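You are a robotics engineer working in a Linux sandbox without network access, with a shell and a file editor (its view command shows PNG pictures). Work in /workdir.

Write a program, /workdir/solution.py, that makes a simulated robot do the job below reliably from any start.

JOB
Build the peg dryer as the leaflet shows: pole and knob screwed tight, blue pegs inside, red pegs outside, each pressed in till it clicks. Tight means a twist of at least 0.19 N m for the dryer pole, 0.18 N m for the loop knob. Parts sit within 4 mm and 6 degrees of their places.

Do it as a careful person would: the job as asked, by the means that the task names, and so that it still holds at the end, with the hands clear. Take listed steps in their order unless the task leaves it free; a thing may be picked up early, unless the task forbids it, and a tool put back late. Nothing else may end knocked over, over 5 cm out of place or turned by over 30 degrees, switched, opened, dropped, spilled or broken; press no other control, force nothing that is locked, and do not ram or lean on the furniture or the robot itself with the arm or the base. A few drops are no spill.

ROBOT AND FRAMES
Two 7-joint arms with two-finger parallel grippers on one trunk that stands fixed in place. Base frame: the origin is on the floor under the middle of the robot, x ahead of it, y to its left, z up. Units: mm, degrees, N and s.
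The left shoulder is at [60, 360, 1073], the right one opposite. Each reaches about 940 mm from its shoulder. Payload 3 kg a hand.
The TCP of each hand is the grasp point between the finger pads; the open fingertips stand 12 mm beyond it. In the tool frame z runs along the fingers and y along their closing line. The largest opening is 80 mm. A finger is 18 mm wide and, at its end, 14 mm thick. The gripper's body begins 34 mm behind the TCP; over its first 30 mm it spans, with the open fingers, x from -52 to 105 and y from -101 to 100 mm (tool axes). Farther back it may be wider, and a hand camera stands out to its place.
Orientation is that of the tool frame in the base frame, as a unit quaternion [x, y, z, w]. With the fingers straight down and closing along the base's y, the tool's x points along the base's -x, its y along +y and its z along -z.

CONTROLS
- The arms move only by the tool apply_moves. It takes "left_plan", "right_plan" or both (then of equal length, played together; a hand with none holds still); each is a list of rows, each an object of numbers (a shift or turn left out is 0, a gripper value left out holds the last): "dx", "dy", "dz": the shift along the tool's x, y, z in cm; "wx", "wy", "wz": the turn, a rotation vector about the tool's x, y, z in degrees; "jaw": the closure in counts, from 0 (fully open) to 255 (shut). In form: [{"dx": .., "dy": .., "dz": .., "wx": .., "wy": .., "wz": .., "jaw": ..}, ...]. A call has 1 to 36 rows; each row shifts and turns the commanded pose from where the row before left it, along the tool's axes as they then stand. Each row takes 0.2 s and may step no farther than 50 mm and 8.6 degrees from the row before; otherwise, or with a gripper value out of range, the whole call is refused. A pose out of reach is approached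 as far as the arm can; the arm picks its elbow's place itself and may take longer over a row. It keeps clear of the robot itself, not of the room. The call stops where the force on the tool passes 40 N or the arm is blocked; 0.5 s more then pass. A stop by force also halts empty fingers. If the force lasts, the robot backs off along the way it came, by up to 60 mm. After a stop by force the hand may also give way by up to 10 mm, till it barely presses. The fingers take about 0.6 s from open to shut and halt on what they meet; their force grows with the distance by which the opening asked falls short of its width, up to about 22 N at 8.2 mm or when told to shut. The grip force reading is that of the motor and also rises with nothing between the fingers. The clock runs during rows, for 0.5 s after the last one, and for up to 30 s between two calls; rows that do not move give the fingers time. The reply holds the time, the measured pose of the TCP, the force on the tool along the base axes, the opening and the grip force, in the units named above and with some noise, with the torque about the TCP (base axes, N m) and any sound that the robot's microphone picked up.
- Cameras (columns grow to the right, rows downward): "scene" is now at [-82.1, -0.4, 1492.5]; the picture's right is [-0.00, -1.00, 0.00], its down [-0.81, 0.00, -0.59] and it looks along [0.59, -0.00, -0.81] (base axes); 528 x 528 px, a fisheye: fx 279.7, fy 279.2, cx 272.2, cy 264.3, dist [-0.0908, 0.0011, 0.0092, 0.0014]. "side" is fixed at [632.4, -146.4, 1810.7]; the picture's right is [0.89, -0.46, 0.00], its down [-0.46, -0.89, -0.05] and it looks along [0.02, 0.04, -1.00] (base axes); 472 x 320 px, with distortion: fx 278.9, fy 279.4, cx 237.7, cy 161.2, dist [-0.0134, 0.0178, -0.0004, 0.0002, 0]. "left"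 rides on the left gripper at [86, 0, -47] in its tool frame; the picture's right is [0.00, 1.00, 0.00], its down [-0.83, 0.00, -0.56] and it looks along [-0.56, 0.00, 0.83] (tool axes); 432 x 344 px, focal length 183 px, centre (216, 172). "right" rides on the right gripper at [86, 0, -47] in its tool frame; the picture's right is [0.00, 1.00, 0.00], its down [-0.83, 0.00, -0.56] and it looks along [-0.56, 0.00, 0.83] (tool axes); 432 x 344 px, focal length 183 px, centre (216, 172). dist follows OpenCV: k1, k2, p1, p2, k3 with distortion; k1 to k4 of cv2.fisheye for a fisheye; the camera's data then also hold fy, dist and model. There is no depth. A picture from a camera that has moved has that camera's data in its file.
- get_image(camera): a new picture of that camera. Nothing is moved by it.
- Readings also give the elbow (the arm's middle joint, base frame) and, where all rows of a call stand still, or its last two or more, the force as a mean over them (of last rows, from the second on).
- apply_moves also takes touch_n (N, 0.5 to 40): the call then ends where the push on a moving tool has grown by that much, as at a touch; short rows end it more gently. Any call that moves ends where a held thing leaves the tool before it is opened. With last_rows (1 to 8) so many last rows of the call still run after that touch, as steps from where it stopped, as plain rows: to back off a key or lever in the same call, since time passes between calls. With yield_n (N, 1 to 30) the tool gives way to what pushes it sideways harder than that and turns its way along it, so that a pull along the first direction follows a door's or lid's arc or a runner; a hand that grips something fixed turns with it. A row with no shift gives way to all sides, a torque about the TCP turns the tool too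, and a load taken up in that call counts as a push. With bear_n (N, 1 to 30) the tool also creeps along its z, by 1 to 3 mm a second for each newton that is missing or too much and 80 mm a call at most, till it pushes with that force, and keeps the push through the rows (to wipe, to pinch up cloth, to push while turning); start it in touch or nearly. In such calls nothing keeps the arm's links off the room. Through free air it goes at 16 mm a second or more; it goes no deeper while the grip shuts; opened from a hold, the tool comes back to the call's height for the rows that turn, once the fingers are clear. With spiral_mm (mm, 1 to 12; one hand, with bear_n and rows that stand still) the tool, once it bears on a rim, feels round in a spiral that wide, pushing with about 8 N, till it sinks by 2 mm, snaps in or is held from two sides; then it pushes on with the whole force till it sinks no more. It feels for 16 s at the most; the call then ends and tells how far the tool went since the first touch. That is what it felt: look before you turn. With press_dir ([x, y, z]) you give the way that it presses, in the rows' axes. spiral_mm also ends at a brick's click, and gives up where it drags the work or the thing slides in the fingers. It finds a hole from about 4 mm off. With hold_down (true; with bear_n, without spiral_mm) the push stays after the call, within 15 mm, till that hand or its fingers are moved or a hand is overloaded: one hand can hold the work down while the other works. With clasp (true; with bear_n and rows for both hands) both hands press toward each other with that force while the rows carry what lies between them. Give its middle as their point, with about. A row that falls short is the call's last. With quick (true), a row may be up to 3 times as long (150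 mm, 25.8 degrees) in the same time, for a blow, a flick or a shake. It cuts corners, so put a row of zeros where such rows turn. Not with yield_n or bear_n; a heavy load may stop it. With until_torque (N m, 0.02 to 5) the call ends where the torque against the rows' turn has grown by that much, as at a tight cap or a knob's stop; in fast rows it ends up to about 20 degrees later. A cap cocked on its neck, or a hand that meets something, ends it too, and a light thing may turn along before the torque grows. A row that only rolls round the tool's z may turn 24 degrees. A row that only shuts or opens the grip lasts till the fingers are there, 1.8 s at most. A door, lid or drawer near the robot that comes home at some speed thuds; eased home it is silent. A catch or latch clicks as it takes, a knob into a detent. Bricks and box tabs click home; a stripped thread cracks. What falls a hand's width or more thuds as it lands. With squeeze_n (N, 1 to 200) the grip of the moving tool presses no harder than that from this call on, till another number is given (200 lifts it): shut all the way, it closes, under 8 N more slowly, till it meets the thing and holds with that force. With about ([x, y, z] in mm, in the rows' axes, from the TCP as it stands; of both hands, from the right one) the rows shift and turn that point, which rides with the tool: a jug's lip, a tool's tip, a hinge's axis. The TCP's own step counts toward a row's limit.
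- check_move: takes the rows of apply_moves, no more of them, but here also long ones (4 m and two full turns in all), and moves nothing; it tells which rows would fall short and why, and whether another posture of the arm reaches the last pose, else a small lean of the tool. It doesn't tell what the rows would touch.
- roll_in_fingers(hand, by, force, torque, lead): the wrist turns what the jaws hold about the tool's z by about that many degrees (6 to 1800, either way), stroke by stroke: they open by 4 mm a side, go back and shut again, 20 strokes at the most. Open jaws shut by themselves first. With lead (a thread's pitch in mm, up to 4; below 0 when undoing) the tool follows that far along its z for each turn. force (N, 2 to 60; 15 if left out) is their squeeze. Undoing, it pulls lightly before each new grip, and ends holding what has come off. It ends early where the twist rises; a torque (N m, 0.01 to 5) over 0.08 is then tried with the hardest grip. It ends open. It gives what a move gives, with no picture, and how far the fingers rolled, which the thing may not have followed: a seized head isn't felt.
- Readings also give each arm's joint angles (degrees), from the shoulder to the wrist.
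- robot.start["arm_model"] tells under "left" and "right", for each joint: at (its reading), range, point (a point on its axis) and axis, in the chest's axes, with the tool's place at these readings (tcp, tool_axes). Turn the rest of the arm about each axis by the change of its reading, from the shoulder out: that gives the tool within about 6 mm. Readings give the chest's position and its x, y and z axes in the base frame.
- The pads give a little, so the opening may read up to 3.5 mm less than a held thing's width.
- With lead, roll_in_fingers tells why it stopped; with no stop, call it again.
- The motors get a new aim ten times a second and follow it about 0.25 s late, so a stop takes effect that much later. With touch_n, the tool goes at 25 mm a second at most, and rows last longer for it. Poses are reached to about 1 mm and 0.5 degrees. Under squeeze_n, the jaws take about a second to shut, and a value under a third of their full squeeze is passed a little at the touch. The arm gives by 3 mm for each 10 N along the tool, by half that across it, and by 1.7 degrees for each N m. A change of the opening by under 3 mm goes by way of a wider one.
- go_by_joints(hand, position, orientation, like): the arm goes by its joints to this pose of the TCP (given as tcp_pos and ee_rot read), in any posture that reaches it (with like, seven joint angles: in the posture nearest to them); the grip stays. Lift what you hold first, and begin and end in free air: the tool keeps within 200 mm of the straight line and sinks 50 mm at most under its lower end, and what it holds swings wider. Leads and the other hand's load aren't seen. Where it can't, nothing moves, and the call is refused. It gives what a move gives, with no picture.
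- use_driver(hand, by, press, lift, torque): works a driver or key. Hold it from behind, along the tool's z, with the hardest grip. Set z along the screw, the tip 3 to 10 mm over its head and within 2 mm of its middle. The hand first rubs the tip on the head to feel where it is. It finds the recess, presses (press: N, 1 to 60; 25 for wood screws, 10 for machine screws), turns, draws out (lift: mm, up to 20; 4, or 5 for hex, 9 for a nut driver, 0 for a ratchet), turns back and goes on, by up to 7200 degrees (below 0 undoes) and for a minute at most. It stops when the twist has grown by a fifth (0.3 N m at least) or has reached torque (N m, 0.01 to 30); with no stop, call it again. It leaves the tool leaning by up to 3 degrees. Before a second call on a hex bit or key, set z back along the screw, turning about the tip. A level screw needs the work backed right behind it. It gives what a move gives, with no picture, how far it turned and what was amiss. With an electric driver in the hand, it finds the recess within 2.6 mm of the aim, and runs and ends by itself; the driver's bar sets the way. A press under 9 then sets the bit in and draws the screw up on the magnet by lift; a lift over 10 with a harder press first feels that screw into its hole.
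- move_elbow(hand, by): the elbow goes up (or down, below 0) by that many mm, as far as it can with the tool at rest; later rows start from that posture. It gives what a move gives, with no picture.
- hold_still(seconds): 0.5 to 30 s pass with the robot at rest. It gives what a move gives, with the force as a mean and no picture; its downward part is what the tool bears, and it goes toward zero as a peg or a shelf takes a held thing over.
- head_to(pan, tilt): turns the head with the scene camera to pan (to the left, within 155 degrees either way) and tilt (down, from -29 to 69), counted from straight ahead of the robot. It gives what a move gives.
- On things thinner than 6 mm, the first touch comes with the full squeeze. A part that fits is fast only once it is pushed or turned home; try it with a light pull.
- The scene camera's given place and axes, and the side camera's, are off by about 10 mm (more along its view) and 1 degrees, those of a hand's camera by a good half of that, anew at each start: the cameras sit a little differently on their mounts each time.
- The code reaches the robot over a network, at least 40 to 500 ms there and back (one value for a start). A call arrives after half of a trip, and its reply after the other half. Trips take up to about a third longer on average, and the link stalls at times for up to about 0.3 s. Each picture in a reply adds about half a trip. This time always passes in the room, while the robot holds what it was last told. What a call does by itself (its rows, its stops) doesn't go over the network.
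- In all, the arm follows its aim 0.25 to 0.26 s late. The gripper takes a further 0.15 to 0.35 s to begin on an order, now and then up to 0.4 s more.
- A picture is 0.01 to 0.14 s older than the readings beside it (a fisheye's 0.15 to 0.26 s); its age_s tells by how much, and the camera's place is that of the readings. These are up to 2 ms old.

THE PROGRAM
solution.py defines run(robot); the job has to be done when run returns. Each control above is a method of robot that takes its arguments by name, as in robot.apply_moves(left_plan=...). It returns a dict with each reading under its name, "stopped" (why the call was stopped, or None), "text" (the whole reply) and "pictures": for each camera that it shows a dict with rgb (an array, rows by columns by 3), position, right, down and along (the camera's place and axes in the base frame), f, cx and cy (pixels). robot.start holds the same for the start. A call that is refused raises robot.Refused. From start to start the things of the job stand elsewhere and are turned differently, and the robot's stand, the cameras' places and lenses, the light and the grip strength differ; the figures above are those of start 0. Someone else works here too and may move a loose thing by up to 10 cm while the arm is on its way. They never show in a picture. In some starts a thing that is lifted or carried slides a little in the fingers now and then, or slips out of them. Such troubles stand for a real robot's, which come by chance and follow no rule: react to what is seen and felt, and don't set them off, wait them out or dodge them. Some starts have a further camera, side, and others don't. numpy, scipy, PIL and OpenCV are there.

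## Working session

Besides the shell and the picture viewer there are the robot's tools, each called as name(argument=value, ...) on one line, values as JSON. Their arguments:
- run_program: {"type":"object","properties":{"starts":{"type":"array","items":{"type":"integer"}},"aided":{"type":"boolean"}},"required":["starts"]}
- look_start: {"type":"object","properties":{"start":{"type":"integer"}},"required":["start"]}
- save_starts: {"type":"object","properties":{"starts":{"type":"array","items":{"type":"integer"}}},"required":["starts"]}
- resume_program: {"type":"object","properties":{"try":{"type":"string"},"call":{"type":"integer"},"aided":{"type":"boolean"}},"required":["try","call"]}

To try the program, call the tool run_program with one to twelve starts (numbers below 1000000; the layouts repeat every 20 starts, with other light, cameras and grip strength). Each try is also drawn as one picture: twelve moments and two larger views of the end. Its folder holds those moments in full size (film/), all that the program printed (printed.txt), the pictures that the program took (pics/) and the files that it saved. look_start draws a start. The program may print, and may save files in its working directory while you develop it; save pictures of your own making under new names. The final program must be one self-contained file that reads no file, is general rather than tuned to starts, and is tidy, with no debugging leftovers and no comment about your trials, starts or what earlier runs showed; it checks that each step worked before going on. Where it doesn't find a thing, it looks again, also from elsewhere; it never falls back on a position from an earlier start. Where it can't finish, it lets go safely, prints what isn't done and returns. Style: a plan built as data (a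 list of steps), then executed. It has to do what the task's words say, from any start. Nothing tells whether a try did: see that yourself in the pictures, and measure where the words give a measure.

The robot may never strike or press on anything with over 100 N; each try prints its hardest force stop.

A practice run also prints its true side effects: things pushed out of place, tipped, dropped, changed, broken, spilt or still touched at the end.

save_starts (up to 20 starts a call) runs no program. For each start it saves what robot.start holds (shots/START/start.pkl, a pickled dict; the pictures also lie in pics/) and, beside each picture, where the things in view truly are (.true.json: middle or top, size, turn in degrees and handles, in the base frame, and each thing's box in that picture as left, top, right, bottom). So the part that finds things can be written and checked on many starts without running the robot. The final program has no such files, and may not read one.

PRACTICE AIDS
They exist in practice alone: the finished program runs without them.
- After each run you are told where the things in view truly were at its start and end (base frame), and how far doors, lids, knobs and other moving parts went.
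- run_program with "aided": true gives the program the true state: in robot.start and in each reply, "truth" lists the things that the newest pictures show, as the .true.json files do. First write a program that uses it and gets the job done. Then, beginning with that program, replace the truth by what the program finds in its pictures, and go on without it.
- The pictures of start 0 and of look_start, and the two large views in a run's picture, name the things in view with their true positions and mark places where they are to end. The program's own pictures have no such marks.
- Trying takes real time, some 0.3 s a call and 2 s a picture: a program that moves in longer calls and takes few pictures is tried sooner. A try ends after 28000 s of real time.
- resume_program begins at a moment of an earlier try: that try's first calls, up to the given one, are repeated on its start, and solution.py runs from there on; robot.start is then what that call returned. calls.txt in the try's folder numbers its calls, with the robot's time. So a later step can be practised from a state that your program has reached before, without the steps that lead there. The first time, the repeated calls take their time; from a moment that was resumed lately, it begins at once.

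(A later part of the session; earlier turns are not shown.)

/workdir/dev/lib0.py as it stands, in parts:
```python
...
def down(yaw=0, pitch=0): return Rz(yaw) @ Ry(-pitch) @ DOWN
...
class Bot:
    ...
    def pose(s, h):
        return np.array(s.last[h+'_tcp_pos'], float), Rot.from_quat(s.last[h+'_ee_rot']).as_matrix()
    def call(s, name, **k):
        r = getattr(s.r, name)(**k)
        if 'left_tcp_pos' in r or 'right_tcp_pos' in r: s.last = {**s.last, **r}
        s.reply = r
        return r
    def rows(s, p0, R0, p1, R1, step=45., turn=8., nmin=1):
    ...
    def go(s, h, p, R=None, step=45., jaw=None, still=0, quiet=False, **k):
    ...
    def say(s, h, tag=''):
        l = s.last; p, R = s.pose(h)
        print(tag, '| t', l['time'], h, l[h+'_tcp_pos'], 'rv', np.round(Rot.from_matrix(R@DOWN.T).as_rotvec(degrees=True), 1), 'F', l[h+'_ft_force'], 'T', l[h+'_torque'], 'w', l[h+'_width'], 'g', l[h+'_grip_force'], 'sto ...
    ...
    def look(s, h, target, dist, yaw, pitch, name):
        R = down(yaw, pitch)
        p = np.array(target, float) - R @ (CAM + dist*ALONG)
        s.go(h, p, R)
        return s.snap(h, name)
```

run_program(starts=[0], aided=true)

```text
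start 0: the program ran to its end; ended at 28 s after 33 calls; force stops 0; side effects: none; picture: runs/003_start0/film.png
truly, at the start (base frame, mm): weighted foot middle [765.0, -39.0, 767.0], turned -89.0 degrees; drip dish middle [828.0, -263.0, 758.0], turned -89.0 degrees; square hub middle [633.0, 125.0, 760.0], turned -89.0 degrees; lock disc middle [632.0, 220.0, 753.0], turned -89.0 degrees; dryer arm middle [719.0, 241.0, 766.0], turned -89.0 degrees; dryer arm middle [771.0, 242.0, 766.0], turned -89.0 degrees; dryer arm middle [823.0, 242.0, 766.0], turned -89.0 degrees; dryer arm middle [875.0, 243.0, 766.0], turned -89.0 degrees; dryer pole middle [839.0, -413.0, 855.0], turned -89.0 degrees; loop knob middle [631.0, 310.0, 770.0], turned -89.0 degrees; fork peg middle [631.0, -372.0, 790.0], turned -89.0 degrees; fork peg middle [676.0, -372.0, 790.0], turned -89.0 degrees; fork peg middle [630.0, -282.0, 790.0], turned -89.0 degrees; fork peg middle [675.0, -237.0, 790.0], turned -89.0 degrees; fork peg middle [631.0, -327.0, 790.0], turned -89.0 degrees; fork peg middle [676.0, -327.0, 790.0], turned -89.0 degrees
truly, at the end (base frame, mm): weighted foot middle [765.0, -39.0, 767.0], turned -89.0 degrees; drip dish middle [828.0, -263.0, 758.0], turned -89.0 degrees; square hub middle [633.0, 125.0, 760.0], turned -89.0 degrees; lock disc middle [632.0, 220.0, 753.0], turned -89.0 degrees; dryer arm middle [719.0, 241.0, 766.0], turned -89.0 degrees; dryer arm middle [771.0, 242.0, 766.0], turned -89.0 degrees; dryer arm middle [823.0, 242.0, 766.0], turned -89.0 degrees; dryer arm middle [875.0, 243.0, 766.0], turned -89.0 degrees; dryer pole middle [839.0, -413.0, 855.0], turned -89.0 degrees; loop knob middle [631.0, 310.0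, 770.0], turned -89.0 degrees; fork peg middle [631.0, -372.0, 790.0], turned -89.0 degrees; fork peg middle [676.0, -372.0, 790.0], turned -89.0 degrees; fork peg middle [630.0, -282.0, 790.0], turned -89.0 degrees; fork peg middle [675.0, -237.0, 790.0], turned -89.0 degrees; fork peg middle [631.0, -327.0, 790.0], turned -89.0 degrees; fork peg middle [676.0, -327.0, 790.0], turned -89.0 degrees
0.0, 0.04] w 80.0 g 0.1 stop None
go [ 954.7   40.  1042.2] | t 4.4 left [810.7, -4.5, 1078.6] rv [ -0.1 -16.9   0.1] F [0.1, -0.8, 0.4] T [-0.03, 0.0, -0.01] w 80.0 g 0.0 stop None
go [ 954.7 -120.  1042.2] | t 5.5 left [810.8, -4.3, 1078.1] rv [ -0.1 -16.8   0.1] F [0.8, 0.3, -0.5] T [-0.02, -0.01, 0.01] w 80.0 g 0.1 stop None
go [ 933.8 -120.   957.5] | t 6.5 left [810.6, -5.8, 1077.3] rv [ -0.1 -16.9   0. ] F [-0.1, -0.6, -0.1] T [0.04, 0.01, -0.02] w 80.0 g 0.1 stop None
go [933.8  40.  957.5] | t 7.5 left [813.8, -3.2, 1072.4] rv [ -0.1 -16.9   0. ] F [0.3, 1.5, -0.5] T [0.0, 0.02, 0.02] w 80.0 g 0.1 stop None
go [ 750    0 1000] | t 9.1 left [749.8, -1.3, 1001.8] rv [ 0.1 -0.2  0.1] F [0.1, 0.5, -0.1] T [0.01, -0.03, 0.01] w 80.0 g 0.1 stop None
go [761.1 -39.  870.3] | t 10.5 left [760.4, -39.7, 871.9] rv [ 0.2  0.  -0.5] F [-1.1, 0.5, -0.7] T [0.0, -0.03, 0.01] w 80.0 g 0.1 stop None
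go [640.3 125.  839.8] | t 12.7 left [639.6, 124.9, 838.4] rv [-0.5 -0.2  0.1] F [-0.3, -0.3, -0.2] T [-0.01, -0.01, -0.01] w 80.0 g 0.0 stop None
go [639.3 220.  826.8] | t 14.0 left [638.2, 219.7, 828.0] rv [0.1 0.5 0. ] F [-0.3, -0.5, -0.5] T [0.03, -0.01, -0.01] w 80.0 g 0.0 stop None
go [632.7 310.  847.1] | t 15.4 left [633.2, 310.9, 844.9] rv [ 0.  -0.1  0.1] F [-0.1, -0.9, 0.3] T [0.04, -0.01, 0.0] w 80.0 g 0.1 stop None
go [746.7 241.  858.1] | t 16.9 left [745.9, 239.8, 857.3] rv [0.2 0.  0.1] F [0.9, -0.3, -0.2] T [0.0, 0.01, 0.01] w 80.0 g 0.1 stop None
go [ 650  250 1000] | t 18.4 left [650.9, 249.9, 1000.8] rv [-0.5  0.1  0.1] F [-0.2, 0.0, -0.5] T [-0.05, 0.07, 0.03] w 80.0 g 0.0 stop None
go [ 600 -300 1050] | t 19.9 right [597.6, -301.8, 1049.6] rv [-0.1  0.2  0. ] F [-0.7, 0.6, 0.0] T [0.0, -0.04, 0.02] w 79.9 g 0.0 stop None
go [ 645.4 -305.   903.6] | t 21.3 right [646.7, -303.1, 905.4] rv [ 0.  -0.1  0. ] F [0.4, 0.3, 1.1] T [-0.01, -0.05, 0.02] w 79.9 g 0.1 stop None
go [ 650 -250 1050] | t 22.8 right [648.1, -249.0, 1048.4] rv [ 0.  -0.2  0. ] F [0.0, -0.1, -0.1] T [-0.03, 0.01, -0.02] w 79.9 g 0.1 stop None
go [ 790.3 -243.   895. ] | t 24.8 right [790.6, -243.8, 892.6] rv [ 0.   0.2 -0.1] F [-0.5, 0.1, -0.7] T [-0.02, -0.01, -0.02] w 79.9 g 0.0 stop None
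go [ 700 -300 1080] | t 26.6 right [700.9, -302.2, 1079.5] rv [ 0.1 -0.5  0. ] F [0.5, -0.2, -0.9] T [0.02, 0.03, 0.05] w 79.9 g 0.1 stop None
go [ 757.4 -413.  1013.9] | t 28.2 right [759.6, -413.1, 1015.9] rv [  0.  -19.8   0.1] F [-0.2, 0.5, 0.4] T [-0.05, 0.0, 0.03] w 79.9 g 0.0 stop None
```

```bash
cd /workdir/runs/003_start0; ls . pics film; cut -c1-400 printed.txt | head -80; cat calls.txt | head
```

```text
.:
arms.pkl
calls.txt
disc.pkl
dish.pkl
film
film.png
foot.pkl
hub.pkl
knob.pkl
leaf0.pkl
leaf1.pkl
leaf2.pkl
leaf3.pkl
leaf4.pkl
pegs.pkl
pics
pole.pkl
printed.txt
solution.py

film:
00_0s.png
01_6s.png
02_6s.png
03_11s.png
04_11s.png
05_17s.png
06_17s.png
07_23s.png
08_23s.png
09_28s.png
10_28s.png
11_28s.png

pics:
000_left.json
000_left.png
000_right.json
000_right.png
000_scene.json
000_scene.png
000_side.json
000_side.png
002_left.json
002_left.png
004_left.json
004_left.png
006_left.json
006_left.png
009_left.json
009_left.png
011_left.json
011_left.png
013_left.json
013_left.png
016_left.json
016_left.png
019_left.json
019_left.png
021_left.json
021_left.png
023_left.json
023_left.png
026_left.json
026_left.png
030_right.json
030_right.png
034_right.json
034_right.png
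038_right.json
038_right.png
dict_keys(['stopped', 'text', 'time', 'left_tcp_pos', 'left_ee_rot', 'left_ft_force', 'left_torque', 'left_width', 'left_grip_force', 'left_joint angles', 'left_elbow', 'right_tcp_pos', 'right_ee_rot', 'right_ft_force', 'right_torque', 'right_width', 'right_grip_force', 'right_joint angles', 'right_elbow', 'chest position', 'chest axes', 'head pan, tilt', 'truth', 'pictures', 'arm_model'])
{'name': 'weighted foot', 'centre': [765.0, -39.0, 767.0], 'size': [152.0, 152.0, 36.0], 'yaw': -89.0, 'tilt': 0, 'foot_top_z': [749.0, 785.0]}
{'name': 'drip dish', 'centre': [828.0, -263.0, 758.0], 'size': [140.0, 140.0, 18.0], 'yaw': -89.0, 'tilt': 0, 'foot_top_z': [749.0, 767.0]}
{'name': 'square hub', 'centre': [633.0, 125.0, 760.0], 'size': [56.0, 56.0, 22.0], 'yaw': -89.0, 'tilt': 0, 'foot_top_z': [749.0, 771.0]}
{'name': 'lock disc', 'centre': [632.0, 220.0, 753.0], 'size': [54.0, 54.0, 9.0], 'yaw': -89.0, 'tilt': 0, 'foot_top_z': [749.0, 758.0]}
{'name': 'dryer arm', 'centre': [719.0, 241.0, 766.0], 'size': [122.0, 22.0, 29.0], 'yaw': -89.0, 'tilt': 0, 'foot_top_z': [752.0, 781.0]}
{'name': 'dryer arm', 'centre': [771.0, 242.0, 766.0], 'size': [122.0, 22.0, 29.0], 'yaw': -89.0, 'tilt': 0, 'foot_top_z': [752.0, 781.0]}
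{'name': 'dryer arm', 'centre': [823.0, 242.0, 766.0], 'size': [122.0, 22.0, 29.0], 'yaw': -89.0, 'tilt': 0, 'foot_top_z': [752.0, 781.0]}
{'name': 'dryer arm', 'centre': [875.0, 243.0, 766.0], 'size': [122.0, 22.0, 29.0], 'yaw': -89.0, 'tilt': 0, 'foot_top_z': [752.0, 781.0]}
{'name': 'dryer pole', 'centre': [839.0, -413.0, 855.0], 'size': [36.0, 36.0, 197.0], 'yaw': -89.0, 'tilt': 0, 'foot_top_z': [757.0, 954.0]}
{'name': 'loop knob', 'centre': [631.0, 310.0, 770.0], 'size': [32.0, 30.0, 43.0], 'yaw': -89.0, 'tilt': 0, 'foot_top_z': [749.0, 791.0]}
{'name': 'fork peg', 'centre': [631.0, -372.0, 790.0], 'size': [20.0, 20.0, 66.0], 'yaw': -89.0, 'tilt': 0, 'foot_top_z': [757.0, 823.0]}
{'name': 'fork peg', 'centre': [676.0, -372.0, 790.0], 'size': [20.0, 20.0, 66.0], 'yaw': -89.0, 'tilt': 0, 'foot_top_z': [757.0, 823.0]}
{'name': 'fork peg', 'centre': [630.0, -282.0, 790.0], 'size': [20.0, 20.0, 66.0], 'yaw': -89.0, 'tilt': 0, 'foot_top_z': [757.0, 823.0]}
{'name': 'fork peg', 'centre': [675.0, -237.0, 790.0], 'size': [20.0, 20.0, 66.0], 'yaw': -89.0, 'tilt': 0, 'foot_top_z': [757.0, 823.0]}
{'name': 'fork peg', 'centre': [631.0, -327.0, 790.0], 'size': [20.0, 20.0, 66.0], 'yaw': -89.0, 'tilt': 0, 'foot_top_z': [757.0, 823.0]}
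{'name': 'fork peg', 'centre': [676.0, -327.0, 790.0], 'size': [20.0, 20.0, 66.0], 'yaw': -89.0, 'tilt': 0, 'foot_top_z': [757.0, 823.0]}
go [ 600  183 1081] | t 1.0 left [600.5, 182.5, 1080.7] rv [ 0.  -0.1  0. ] F [0.4, -0.3, 0.1] T [0.0, 0.01, 0.01] w 80.0 g 0.0 stop None
time: 1.0
left_tcp_pos: [600.5, 182.5, 1080.7]
left_ee_rot: [0.0, 1.0, 0.0, 0.001]
left_ft_force: [0.4, -0.3, 0.1]
left_torque: [0.0, 0.01, 0.01]
left_width: 80.0
left_grip_force: 0.0
left_joint angles: [13.3, 3.1, 5.0, 113.2, -0.4, 63.6, 18.5]
left_elbow: [153.9, 330.3, 1382.9]
right_tcp_pos: [436.8, -338.3, 1035.5]
right_ee_rot: [0.0, 1.0, 0.0, 0.0]
right_ft_force: [1.0, 0.7, 0.1]
right_torque: [0.0, 0.01, 0.01]
right_width: 79.9
right_grip_force: 0.1
right_joint angles: [1.6, -27.9, 1.6, 152.1, 0.9, 55.7, 2.5]
right_elbow: [-16.2, -360.4, 1392.5]
left joints allow a turn about the tool's z of: [220.0, -100.0]
chest position: [0.3, -0.0, 1073.0]
chest axes: [[1.0, 0.0, -0.0003], [0.0, 1.0, 0.0], [0.0003, 0.0, 1.0]]
head pan, tilt: [-0.3, 54.1]
dict_keys(['stopped', 'text', 'time', 'left_tcp_pos', 'left_ee_rot', 'left_ft_force', 'left_torque', 'left_width', 'left_grip_force', 'left_joint angles', 'left_elbow', 'right_tcp_pos', 'right_ee_rot', 'right_ft_force', 'right_torque', 'right_width', 'right_grip_force', 'right_joint angles', 'right_elbow', "left joints allow a turn about the tool's z of", 'chest position', 'chest axes', 'head pan,
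taken
dict_keys(['stopped', 'text', 'taken', 'truth', 'pictures'])
go [ 849.2  -40.  1078.3] | t 3.4 left [810.3, -5.8, 1078.2] rv [ -0.1 -16.8   0.1] F [-0.2, -0.1, 0.3] T [0.02, 0.0, 0.04] w 80.0 g 0.1 stop None
go [ 954.7   40.  1042.2] | t 4.4 left [810.7, -4.5, 1078.6] rv [ -0.1 -16.9   0.1] F [0.1, -0.8, 0.4] T [-0.03, 0.0, -0.01] w 80.0 g 0.0 stop None
go [ 954.7 -120.  1042.2] | t 5.5 left [810.8, -4.3, 1078.1] rv [ -0.1 -16.8   0.1] F [0.8, 0.3, -0.5] T [-0.02, -0.01, 0.01] w 80.0 g 0.1 stop None
go [ 933.8 -120.   957.5] | t 6.5 left [810.6, -5.8, 1077.3] rv [ -0.1 -16.9   0. ] F [-0.1, -0.6, -0.1] T [0.04, 0.01, -0.02] w 80.0 g 0.1 stop None
go [933.8  40.  957.5] | t 7.5 left [813.8, -3.2, 1072.4] rv [ -0.1 -16.9   0. ] F [0.3, 1.5, -0.5] T [0.0, 0.02, 0.02] w 80.0 g 0.1 stop None
go [ 750    0 1000] | t 9.1 left [749.8, -1.3, 1001.8] rv [ 0.1 -0.2  0.1] F [0.1, 0.5, -0.1] T [0.01, -0.03, 0.01] w 80.0 g 0.1 stop None
go [761.1 -39.  870.3] | t 10.5 left [760.4, -39.7, 871.9] rv [ 0.2  0.  -0.5] F [-1.1, 0.5, -0.7] T [0.0, -0.03, 0.01] w 80.0 g 0.1 stop None
go [640.3 125.  839.8] | t 12.7 left [639.6, 124.9, 838.4] rv [-0.5 -0.2  0.1] F [-0.3, -0.3, -0.2] T [-0.01, -0.01, -0.01] w 80.0 g 0.0 stop None
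go [639.3 220.  826.8] | t 14.0 left [638.2, 219.7, 828.0] rv [0.1 0.5 0. ] F [-0.3, -0.5, -0.5] T [0.03, -0.01, -0.01] w 80.0 g 0.0 stop None
go [632.7 310.  847.1] | t 15.4 left [633.2, 310.9, 844.9] rv [ 0.  -0.1  0.1] F [-0.1, -0.9, 0.3] T [0.04, -0.01, 0.0] w 80.0 g 0.1 stop None
go [746.7 241.  858.1] | t 16.9 left [745.9, 239.8, 857.3] rv [0.2 0.  0.1] F [0.9, -0.3, -0.2] T [0.0, 0.01, 0.01] w 80.0 g 0.1 stop None
go [ 650  250 1000] | t 18.4 left [650.9, 249.9, 1000.8] rv [-0.5  0.1  0.1] F [-0.2, 0.0, -0.5] T [-0.05, 0.07, 0.03] w 80.0 g 0.0 stop None
go [ 600 -300 1050] | t 19.9 right [597.6, -301.8, 1049.6] rv [-0.1  0.2  0. ] F [-0.7, 0.6, 0.0] T [0.0, -0.04, 0.02] w 79.9 g 0.0 stop None
go [ 645.4 -305.   903.6] | t 21.3 right [646.7, -303.1, 905.4] rv [ 0.  -0.1  0. ] F [0.4, 0.3, 1.1] T [-0.01, -0.05, 0.02] w 79.9 g 0.1 stop None
go [ 650 -250 1050] | t 22.8 right [648.1, -249.0, 1048.4] rv [ 0.  -0.2  0. ] F [0.0, -0.1, -0.1] T [-0.03, 0.01, -0.02] w 79.9 g 0.1 stop None
go [ 790.3 -243.   895. ] | t 24.8 right [790.6, -243.8, 892.6] rv [ 0.   0.2 -0.1] F [-0.5, 0.1, -0.7] T [-0.02, -0.01, -0.02] w 79.9 g 0.0 stop None
go [ 700 -300 1080] | t 26.6 right [700.9, -302.2, 1079.5] rv [ 0.1 -0.5  0. ] F [0.5, -0.2, -0.9] T [0.02, 0.03, 0.05] w 79.9 g 0.1 stop None
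go [ 757.4 -413.  1013.9] | t 28.2 right [759.6, -413.1, 1015.9] rv [  0.  -19.8   0.1] F [-0.2, 0.5, 0.4] T [-0.05, 0.0, 0.03] w 79.9 g 0.0 stop None
1 1.0 s apply_moves
2 1.1 s get_image
3 3.4 s apply_moves
4 3.5 s get_image
5 4.4 s apply_moves
6 4.5 s get_image
7 5.5 s apply_moves
8 5.6 s get_image
9 6.5 s apply_moves
10 6.6 s get_image
```

```bash
cd /workdir; cat > dev/view.py <<'E'
import sys,pickle,cv2,numpy as np
def load(p):
    if p.endswith('.pkl'): return pickle.load(open(p,'rb'))['rgb']
    return cv2.imread(p)[...,::-1]
# usage: view.py out scale cols files...
out,scale,cols=sys.argv[1],float(sys.argv[2]),int(sys.argv[3])
ims=[]
for f in sys.argv[4:]:
    im=load(f)[::-1,::-1]
    im=cv2.resize(im,None,fx=scale,fy=scale,interpolation=cv2.INTER_CUBIC)
    im=np.ascontiguousarray(im); cv2.putText(im,f.split('/')[-1],(5,15),0,0.5,(255,255,0),1)
    ims.append(im)
while len(ims)%cols: ims.append(np.zeros_like(ims[0]))
g=np.vstack([np.hstack(ims[i:i+cols]) for i in range(0,len(ims),cols)])
cv2.imwrite(out,g[...,::-1])
E
R=runs/003_start0; python3 dev/view.py pics/a.png 3.5 1 $R/leaf4.pkl;  python3 dev/view.py pics/b.png 2 2 $R/{foot,hub,disc,knob}.pkl; python3 dev/view.py pics/c.png 2 2 $R/{arms,pegs,dish,pole}.pkl
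```

```text
(no output)
```

View /workdir/pics/a.png

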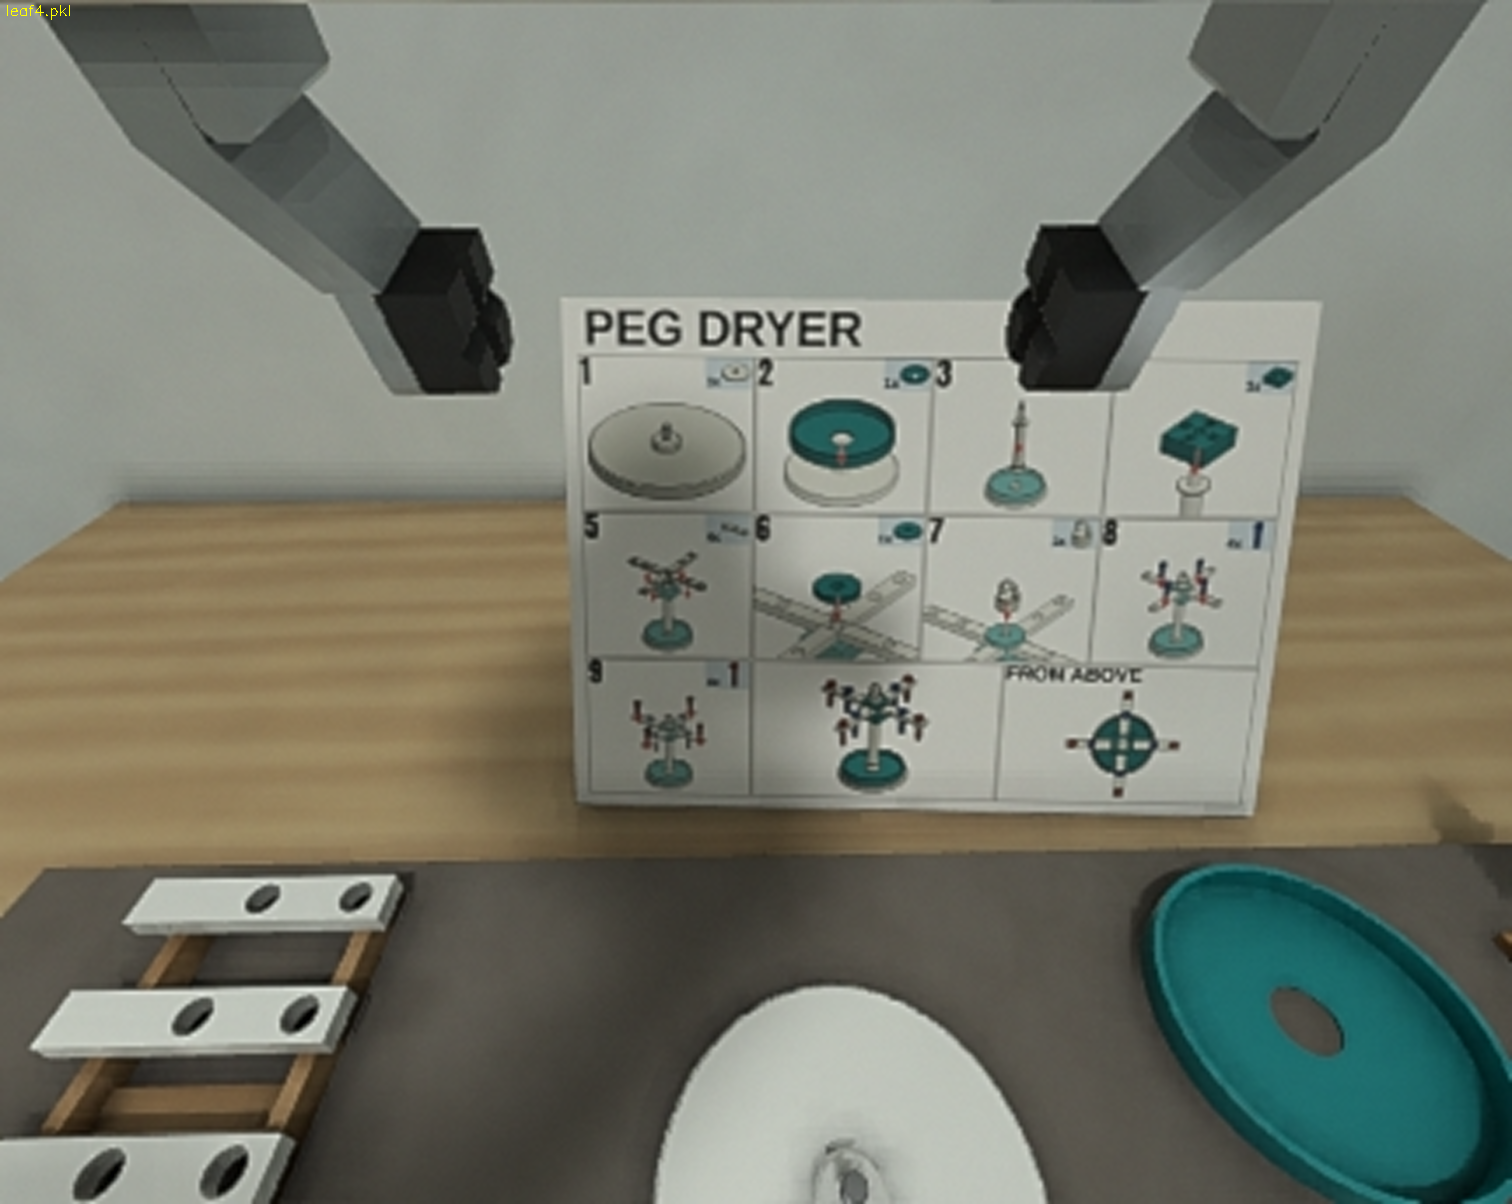

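View /workdir/pics/b.png

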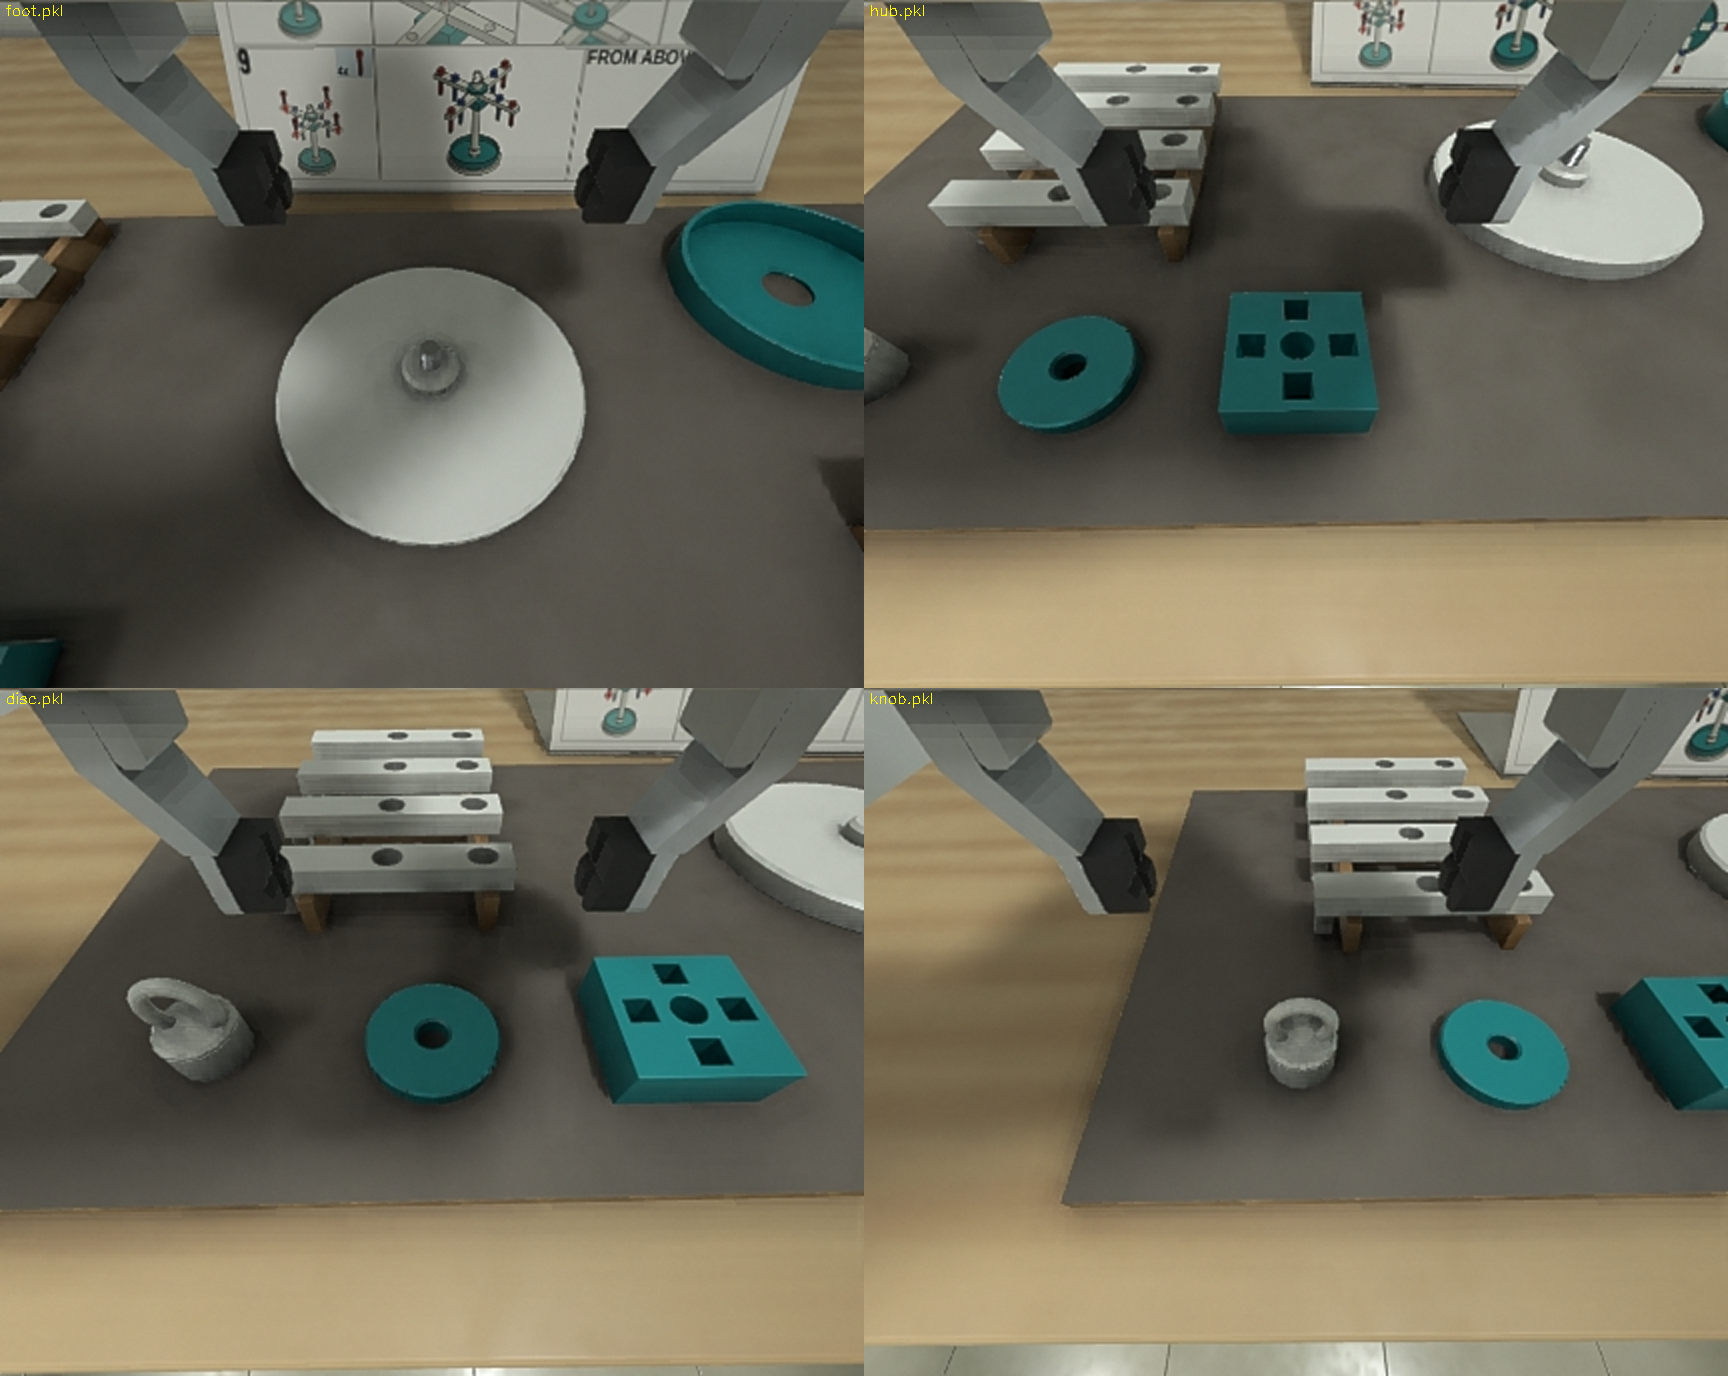

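View /workdir/pics/c.png

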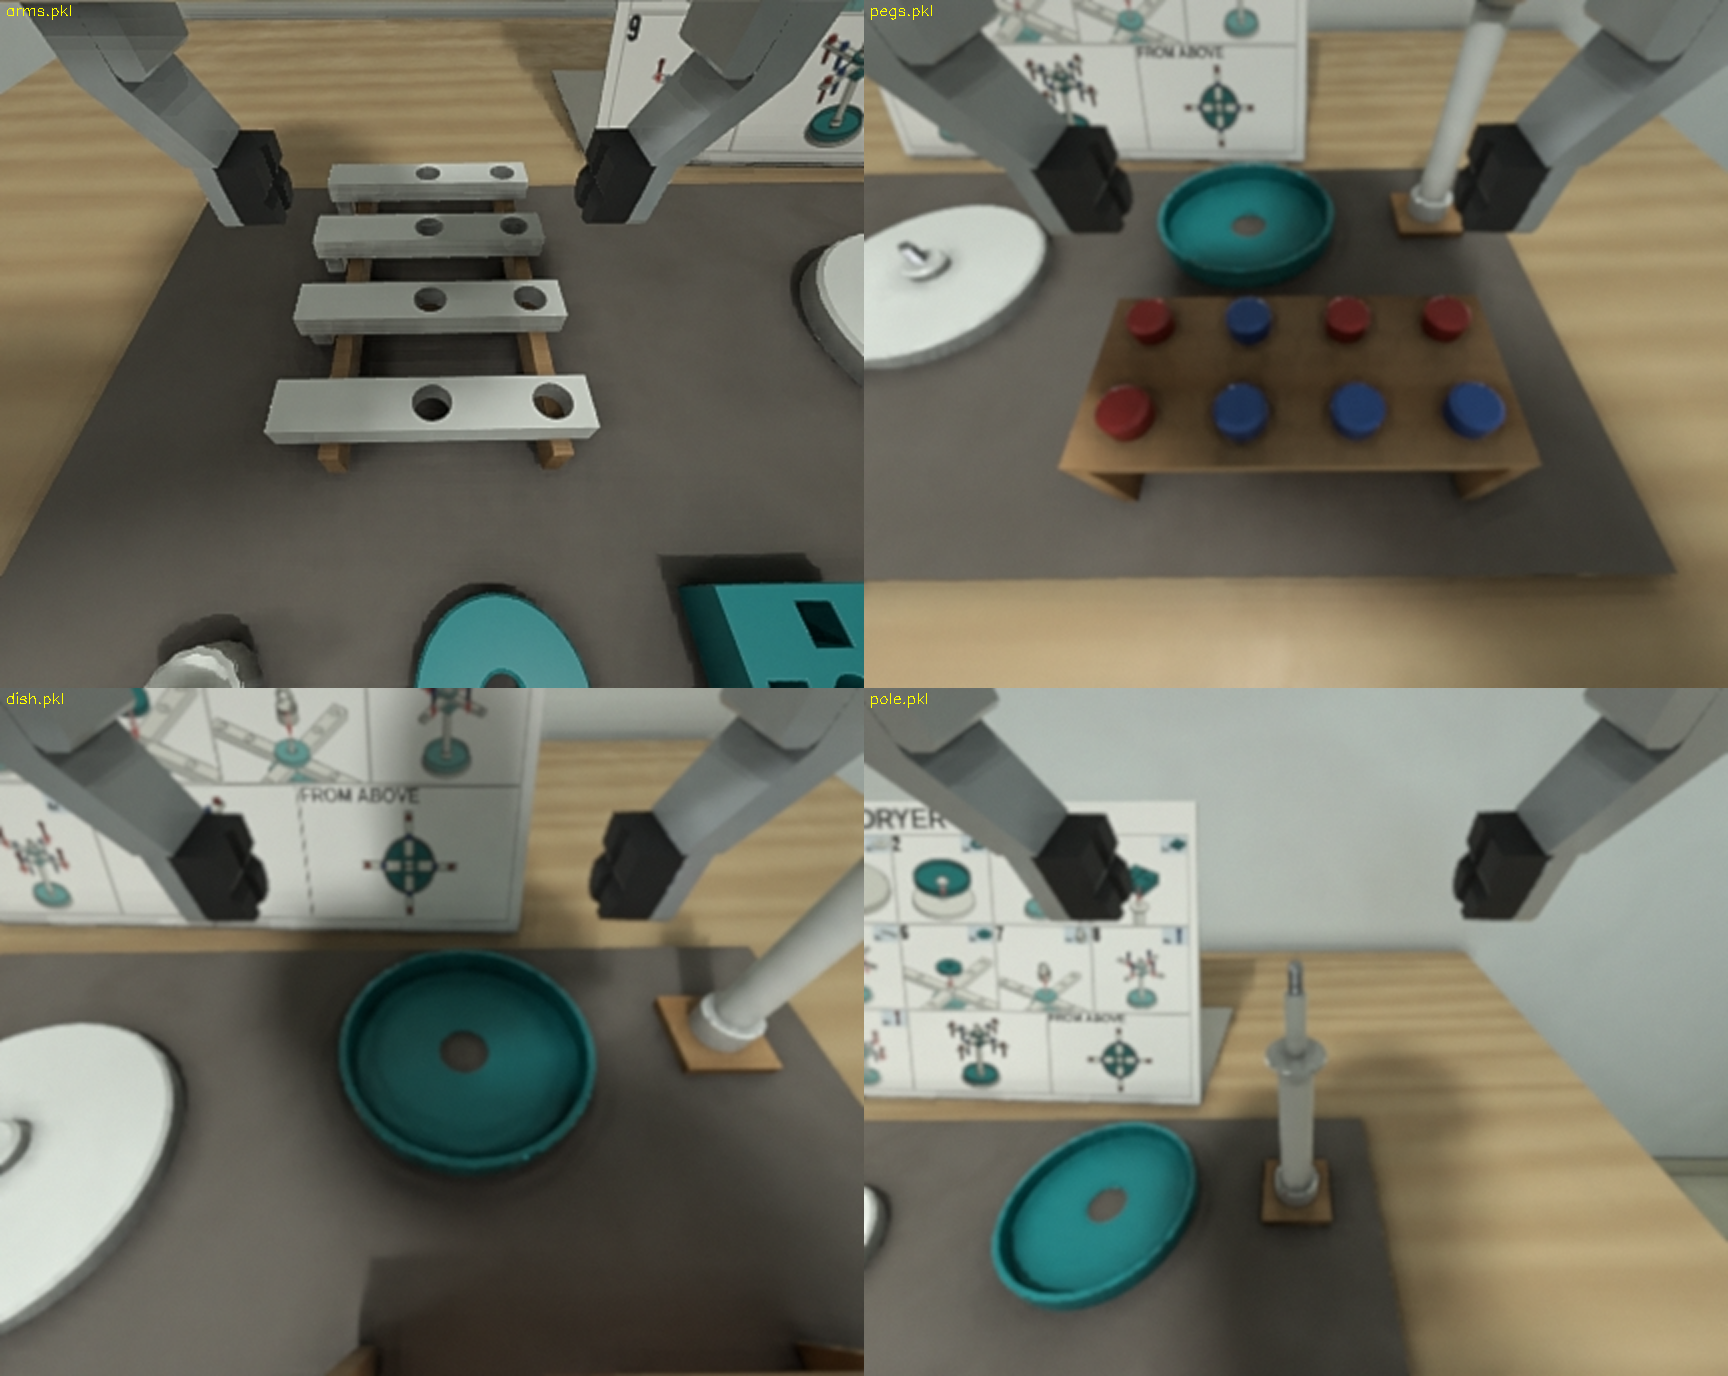

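```bash
cd /workdir; cat > dev/e2.py <<'E'
def fine(b, h, p, R, n=3):
    for i in range(n):
        b.go(h, p, R)
def run(robot):
    b = Bot(robot)
    fine(b, 'left', [600, 250, 1050], down(), 4)
    r = b.call('hold_still', seconds=1); b.say('left', 'hold'); print(r['text'])
    for i in range(3):
        b.call('apply_moves', left_plan=[dict(dx=0.03)]); b.say('left', 'dx.3')
    for i in range(2):
        b.call('apply_moves', left_plan=[dict(dx=0.0)]); b.say('left', 'dx0')
    for i in range(3):
        b.call('apply_moves', left_plan=[dict(dx=-0.1)]); b.say('left', 'dx-1')
    p0, R0 = b.pose('left')
    r = b.call('check_move', left_plan=b.rows(p0, R0, np.array([875, 243, 773.]), down(90), step=400, turn=90)); print(r)
    b.go('right', [700, -200, 1050], down(20, 40))
    b.look('right', [1020, -120, 930], 170, 10, 45, 'leaf1')
    b.look('right', [1020, -40, 930], 170, 20, 45, 'leaf2')
    b.look('right', [1000, -120, 850], 170, 10, 40, 'leaf3')
    b.look('right', [1000, -30, 850], 170, 20, 40, 'leaf4')
    b.go('right', [700, -200, 1050], down(0, 40))
    b.go('right', [700, -400, 1050], down(0, 40))
    b.look('right', [839, -413, 925], 130, 0, 45, 'pole1')
    b.look('right', [839, -413, 925], 120, 0, 20, 'pole2')
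    b.go('right', [700, -400, 1050], down(0, 0))
    b.go('right', [550, -400, 1050], down(0, 0))
    b.go('left', [700, 100, 950], down(-30, 30))
    b.look('left', [765, -39, 775], 120, -30, 30, 'foot1')
    b.look('left', [1020, 40, 930], 170, -20, 45, 'leaf5')
    b.look('left', [1000, 40, 850], 170, -20, 40, 'leaf6')
    b.go('left', [700, 100, 950], down(0, 0))
    b.look('left', [633, 125, 771], 130, 0, -25, 'hub1')
    b.go('left', [700, 300, 900], down(0, 0))
    b.look('left', [719, 290, 766], 110, 0, 25, 'arm1')
    b.go('left', [700, 350, 900], down(-60, 0))
    b.look('left', [745, 290, 766], 120, -70, 25, 'arm2')
    b.look('left', [631, 310, 770], 120, -70, 25, 'knob1')
    b.go('left', [650, 350, 950], down(0, 0))
E
cat dev/lib0.py dev/e2.py > solution.py
```

```text
(no output)
```

run_program(starts=[1], aided=true)

```text
start 1: the program ran to its end; ended at 53 s after 50 calls; force stops 0; side effects: none; picture: runs/004_start1/film.png
truly, at the start (base frame, mm): weighted foot middle [758.0, -24.0, 767.0], turned -89.0 degrees; drip dish middle [821.0, -248.0, 758.0], turned -89.0 degrees; square hub middle [625.0, 139.0, 760.0], turned -89.0 degrees; lock disc middle [624.0, 234.0, 753.0], turned -89.0 degrees; dryer arm middle [711.0, 256.0, 766.0], turned -89.0 degrees; dryer arm middle [763.0, 256.0, 766.0], turned -89.0 degrees; dryer arm middle [815.0, 257.0, 766.0], turned -89.0 degrees; dryer arm middle [867.0, 258.0, 766.0], turned -89.0 degrees; dryer pole middle [833.0, -398.0, 855.0], turned -89.0 degrees; loop knob middle [623.0, 324.0, 770.0], turned -89.0 degrees; fork peg middle [625.0, -358.0, 790.0], turned -89.0 degrees; fork peg middle [670.0, -358.0, 790.0], turned -89.0 degrees; fork peg middle [624.0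, -268.0, 790.0], turned -89.0 degrees; fork peg middle [668.0, -223.0, 790.0], turned -89.0 degrees; fork peg middle [624.0, -313.0, 790.0], turned -89.0 degrees; fork peg middle [669.0, -313.0, 790.0], turned -89.0 degrees
truly, at the end (base frame, mm): weighted foot middle [758.0, -24.0, 767.0], turned -89.0 degrees; drip dish middle [821.0, -248.0, 758.0], turned -89.0 degrees; square hub middle [625.0, 139.0, 760.0], turned -89.0 degrees; lock disc middle [624.0, 234.0, 753.0], turned -89.0 degrees; dryer arm middle [711.0, 256.0, 766.0], turned -89.0 degrees; dryer arm middle [763.0, 256.0, 766.0], turned -89.0 degrees; dryer arm middle [815.0, 257.0, 766.0], turned -89.0 degrees; dryer arm middle [867.0, 258.0, 766.0], turned -89.0 degrees; dryer pole middle [833.0, -398.0, 855.0], turned -89.0 degrees; loop knob middle [623.0, 324.0, 770.0], turned -89.0 degrees; fork peg middle [625.0, -358.0, 790.0], turned -89.0 degrees; fork peg middle [670.0, -358.0, 790.0], turned -89.0 degrees; fork peg middle [624.0, -268.0, 790.0], turned -89.0 degrees; fork peg middle [668.0, -223.0, 790.0], turned -89.0 degrees; fork peg middle [624.0, -313.0, 790.0], turned -89.0 degrees; fork peg middle [669.0, -313.0, 790.0], turned -89.0 degrees
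] T [0.01, 0.0, 0.04] w 80.0 g 0.0 stop None
go [ 700 -400 1050] | t 24.5 right [697.1, -398.8, 1053.9] rv [ -0.2 -39.7  -0.4] F [0.5, -0.4, 0.4] T [-0.01, 0.0, 0.01] w 80.0 g 0.1 stop None
go [ 805.3 -413.   976.9] | t 25.7 right [806.1, -412.6, 975.9] rv [  0.1 -45.    0. ] F [-0.8, 0.7, 1.3] T [0.0, 0.06, 0.01] w 80.0 g 0.2 stop None
go [ 838.6 -413.   980.4] | t 27.9 right [840.1, -412.6, 980.4] rv [ -0.1 -20.    0.1] F [0.1, -0.2, -0.2] T [-0.01, 0.02, -0.01] w 80.0 g 0.0 stop None
go [ 700 -400 1050] | t 29.5 right [699.6, -402.5, 1048.0] rv [-0.2 -0.2  0.1] F [-0.4, 1.4, -0.3] T [-0.01, 0.0, -0.01] w 80.0 g 0.0 stop None
go [ 550 -400 1050] | t 30.9 right [548.2, -398.9, 1050.8] rv [0.1 0.2 0. ] F [-0.2, 0.8, -1.3] T [0.02, 0.02, -0.01] w 80.0 g 0.0 stop None
go [700 100 950] | t 32.6 left [698.7, 99.6, 952.3] rv [ -7.6 -29.1 -29.3] F [-0.7, -0.4, 0.1] T [0.01, 0.02, -0.01] w 80.1 g 0.0 stop None
go [756.3 -34.  829.5] | t 34.2 left [757.0, -32.4, 829.6] rv [ -7.9 -29.3 -29.2] F [0.0, 0.0, 0.3] T [0.01, -0.02, -0.01] w 80.1 g 0.0 stop None
go [951.5  64.9 989.4] | t 36.4 left [934.5, 54.8, 975.9] rv [ -8.  -43.5 -19.7] F [0.4, -0.2, -1.1] T [-0.02, -0.01, 0.01] w 80.1 g 0.0 stop None
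go [936.6  63.1 915.6] | t 37.4 left [934.0, 59.0, 955.9] rv [ -7.9 -42.5 -19.8] F [0.0, 0.3, -0.1] T [-0.01, 0.0, -0.01] w 80.1 g 0.1 stop None
go [700 100 950] | t 39.9 left [700.8, 101.2, 949.8] rv [0.5 0.  0.2] F [0.0, -0.4, -0.7] T [-0.01, -0.02, -0.02] w 80.1 g 0.0 stop None
go [670.3 125.  820.4] | t 41.4 left [670.0, 124.5, 822.6] rv [-0.2 25.  -0.1] F [0.3, -0.2, 0.1] T [-0.01, 0.05, 0.01] w 80.1 g 0.1 stop None
go [700 300 900] | t 43.1 left [698.2, 299.8, 899.7] rv [ 0.   0.3 -0.1] F [-0.4, -0.5, -1.3] T [0.04, 0.03, -0.03] w 80.1 g 0.1 stop None
go [722.3 290.  816.1] | t 44.8 left [723.5, 291.5, 813.8] rv [  0.1 -25.    0. ] F [-0.6, 0.9, -0.4] T [-0.05, -0.04, -0.06] w 80.1 g 0.0 stop None
go [700 350 900] | t 47.3 left [701.1, 348.5, 902.0] rv [  0.5  -0.2 -59.9] F [-0.6, -0.1, -0.2] T [0.01, 0.02, -0.01] w 80.1 g 0.1 stop None
go [743.2 295.  821.2] | t 48.9 left [741.9, 293.2, 822.1] rv [-15.4 -21.6 -68.7] F [-0.4, -0.2, -0.5] T [-0.05, -0.01, 0.0] w 80.1 g 0.0 stop None
go [629.2 315.  825.2] | t 50.2 left [627.9, 316.4, 824.1] rv [-15.2 -22.  -68.7] F [-0.4, -0.2, 0.0] T [-0.01, 0.06, -0.04] w 80.1 g 0.0 stop None
go [650 350 950] | t 53.0 left [651.3, 349.9, 949.2] rv [-0.1 -0.2  0. ] F [-0.3, 0.5, -0.4] T [-0.01, -0.01, 0.02] w 80.1 g 0.0 stop None
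```

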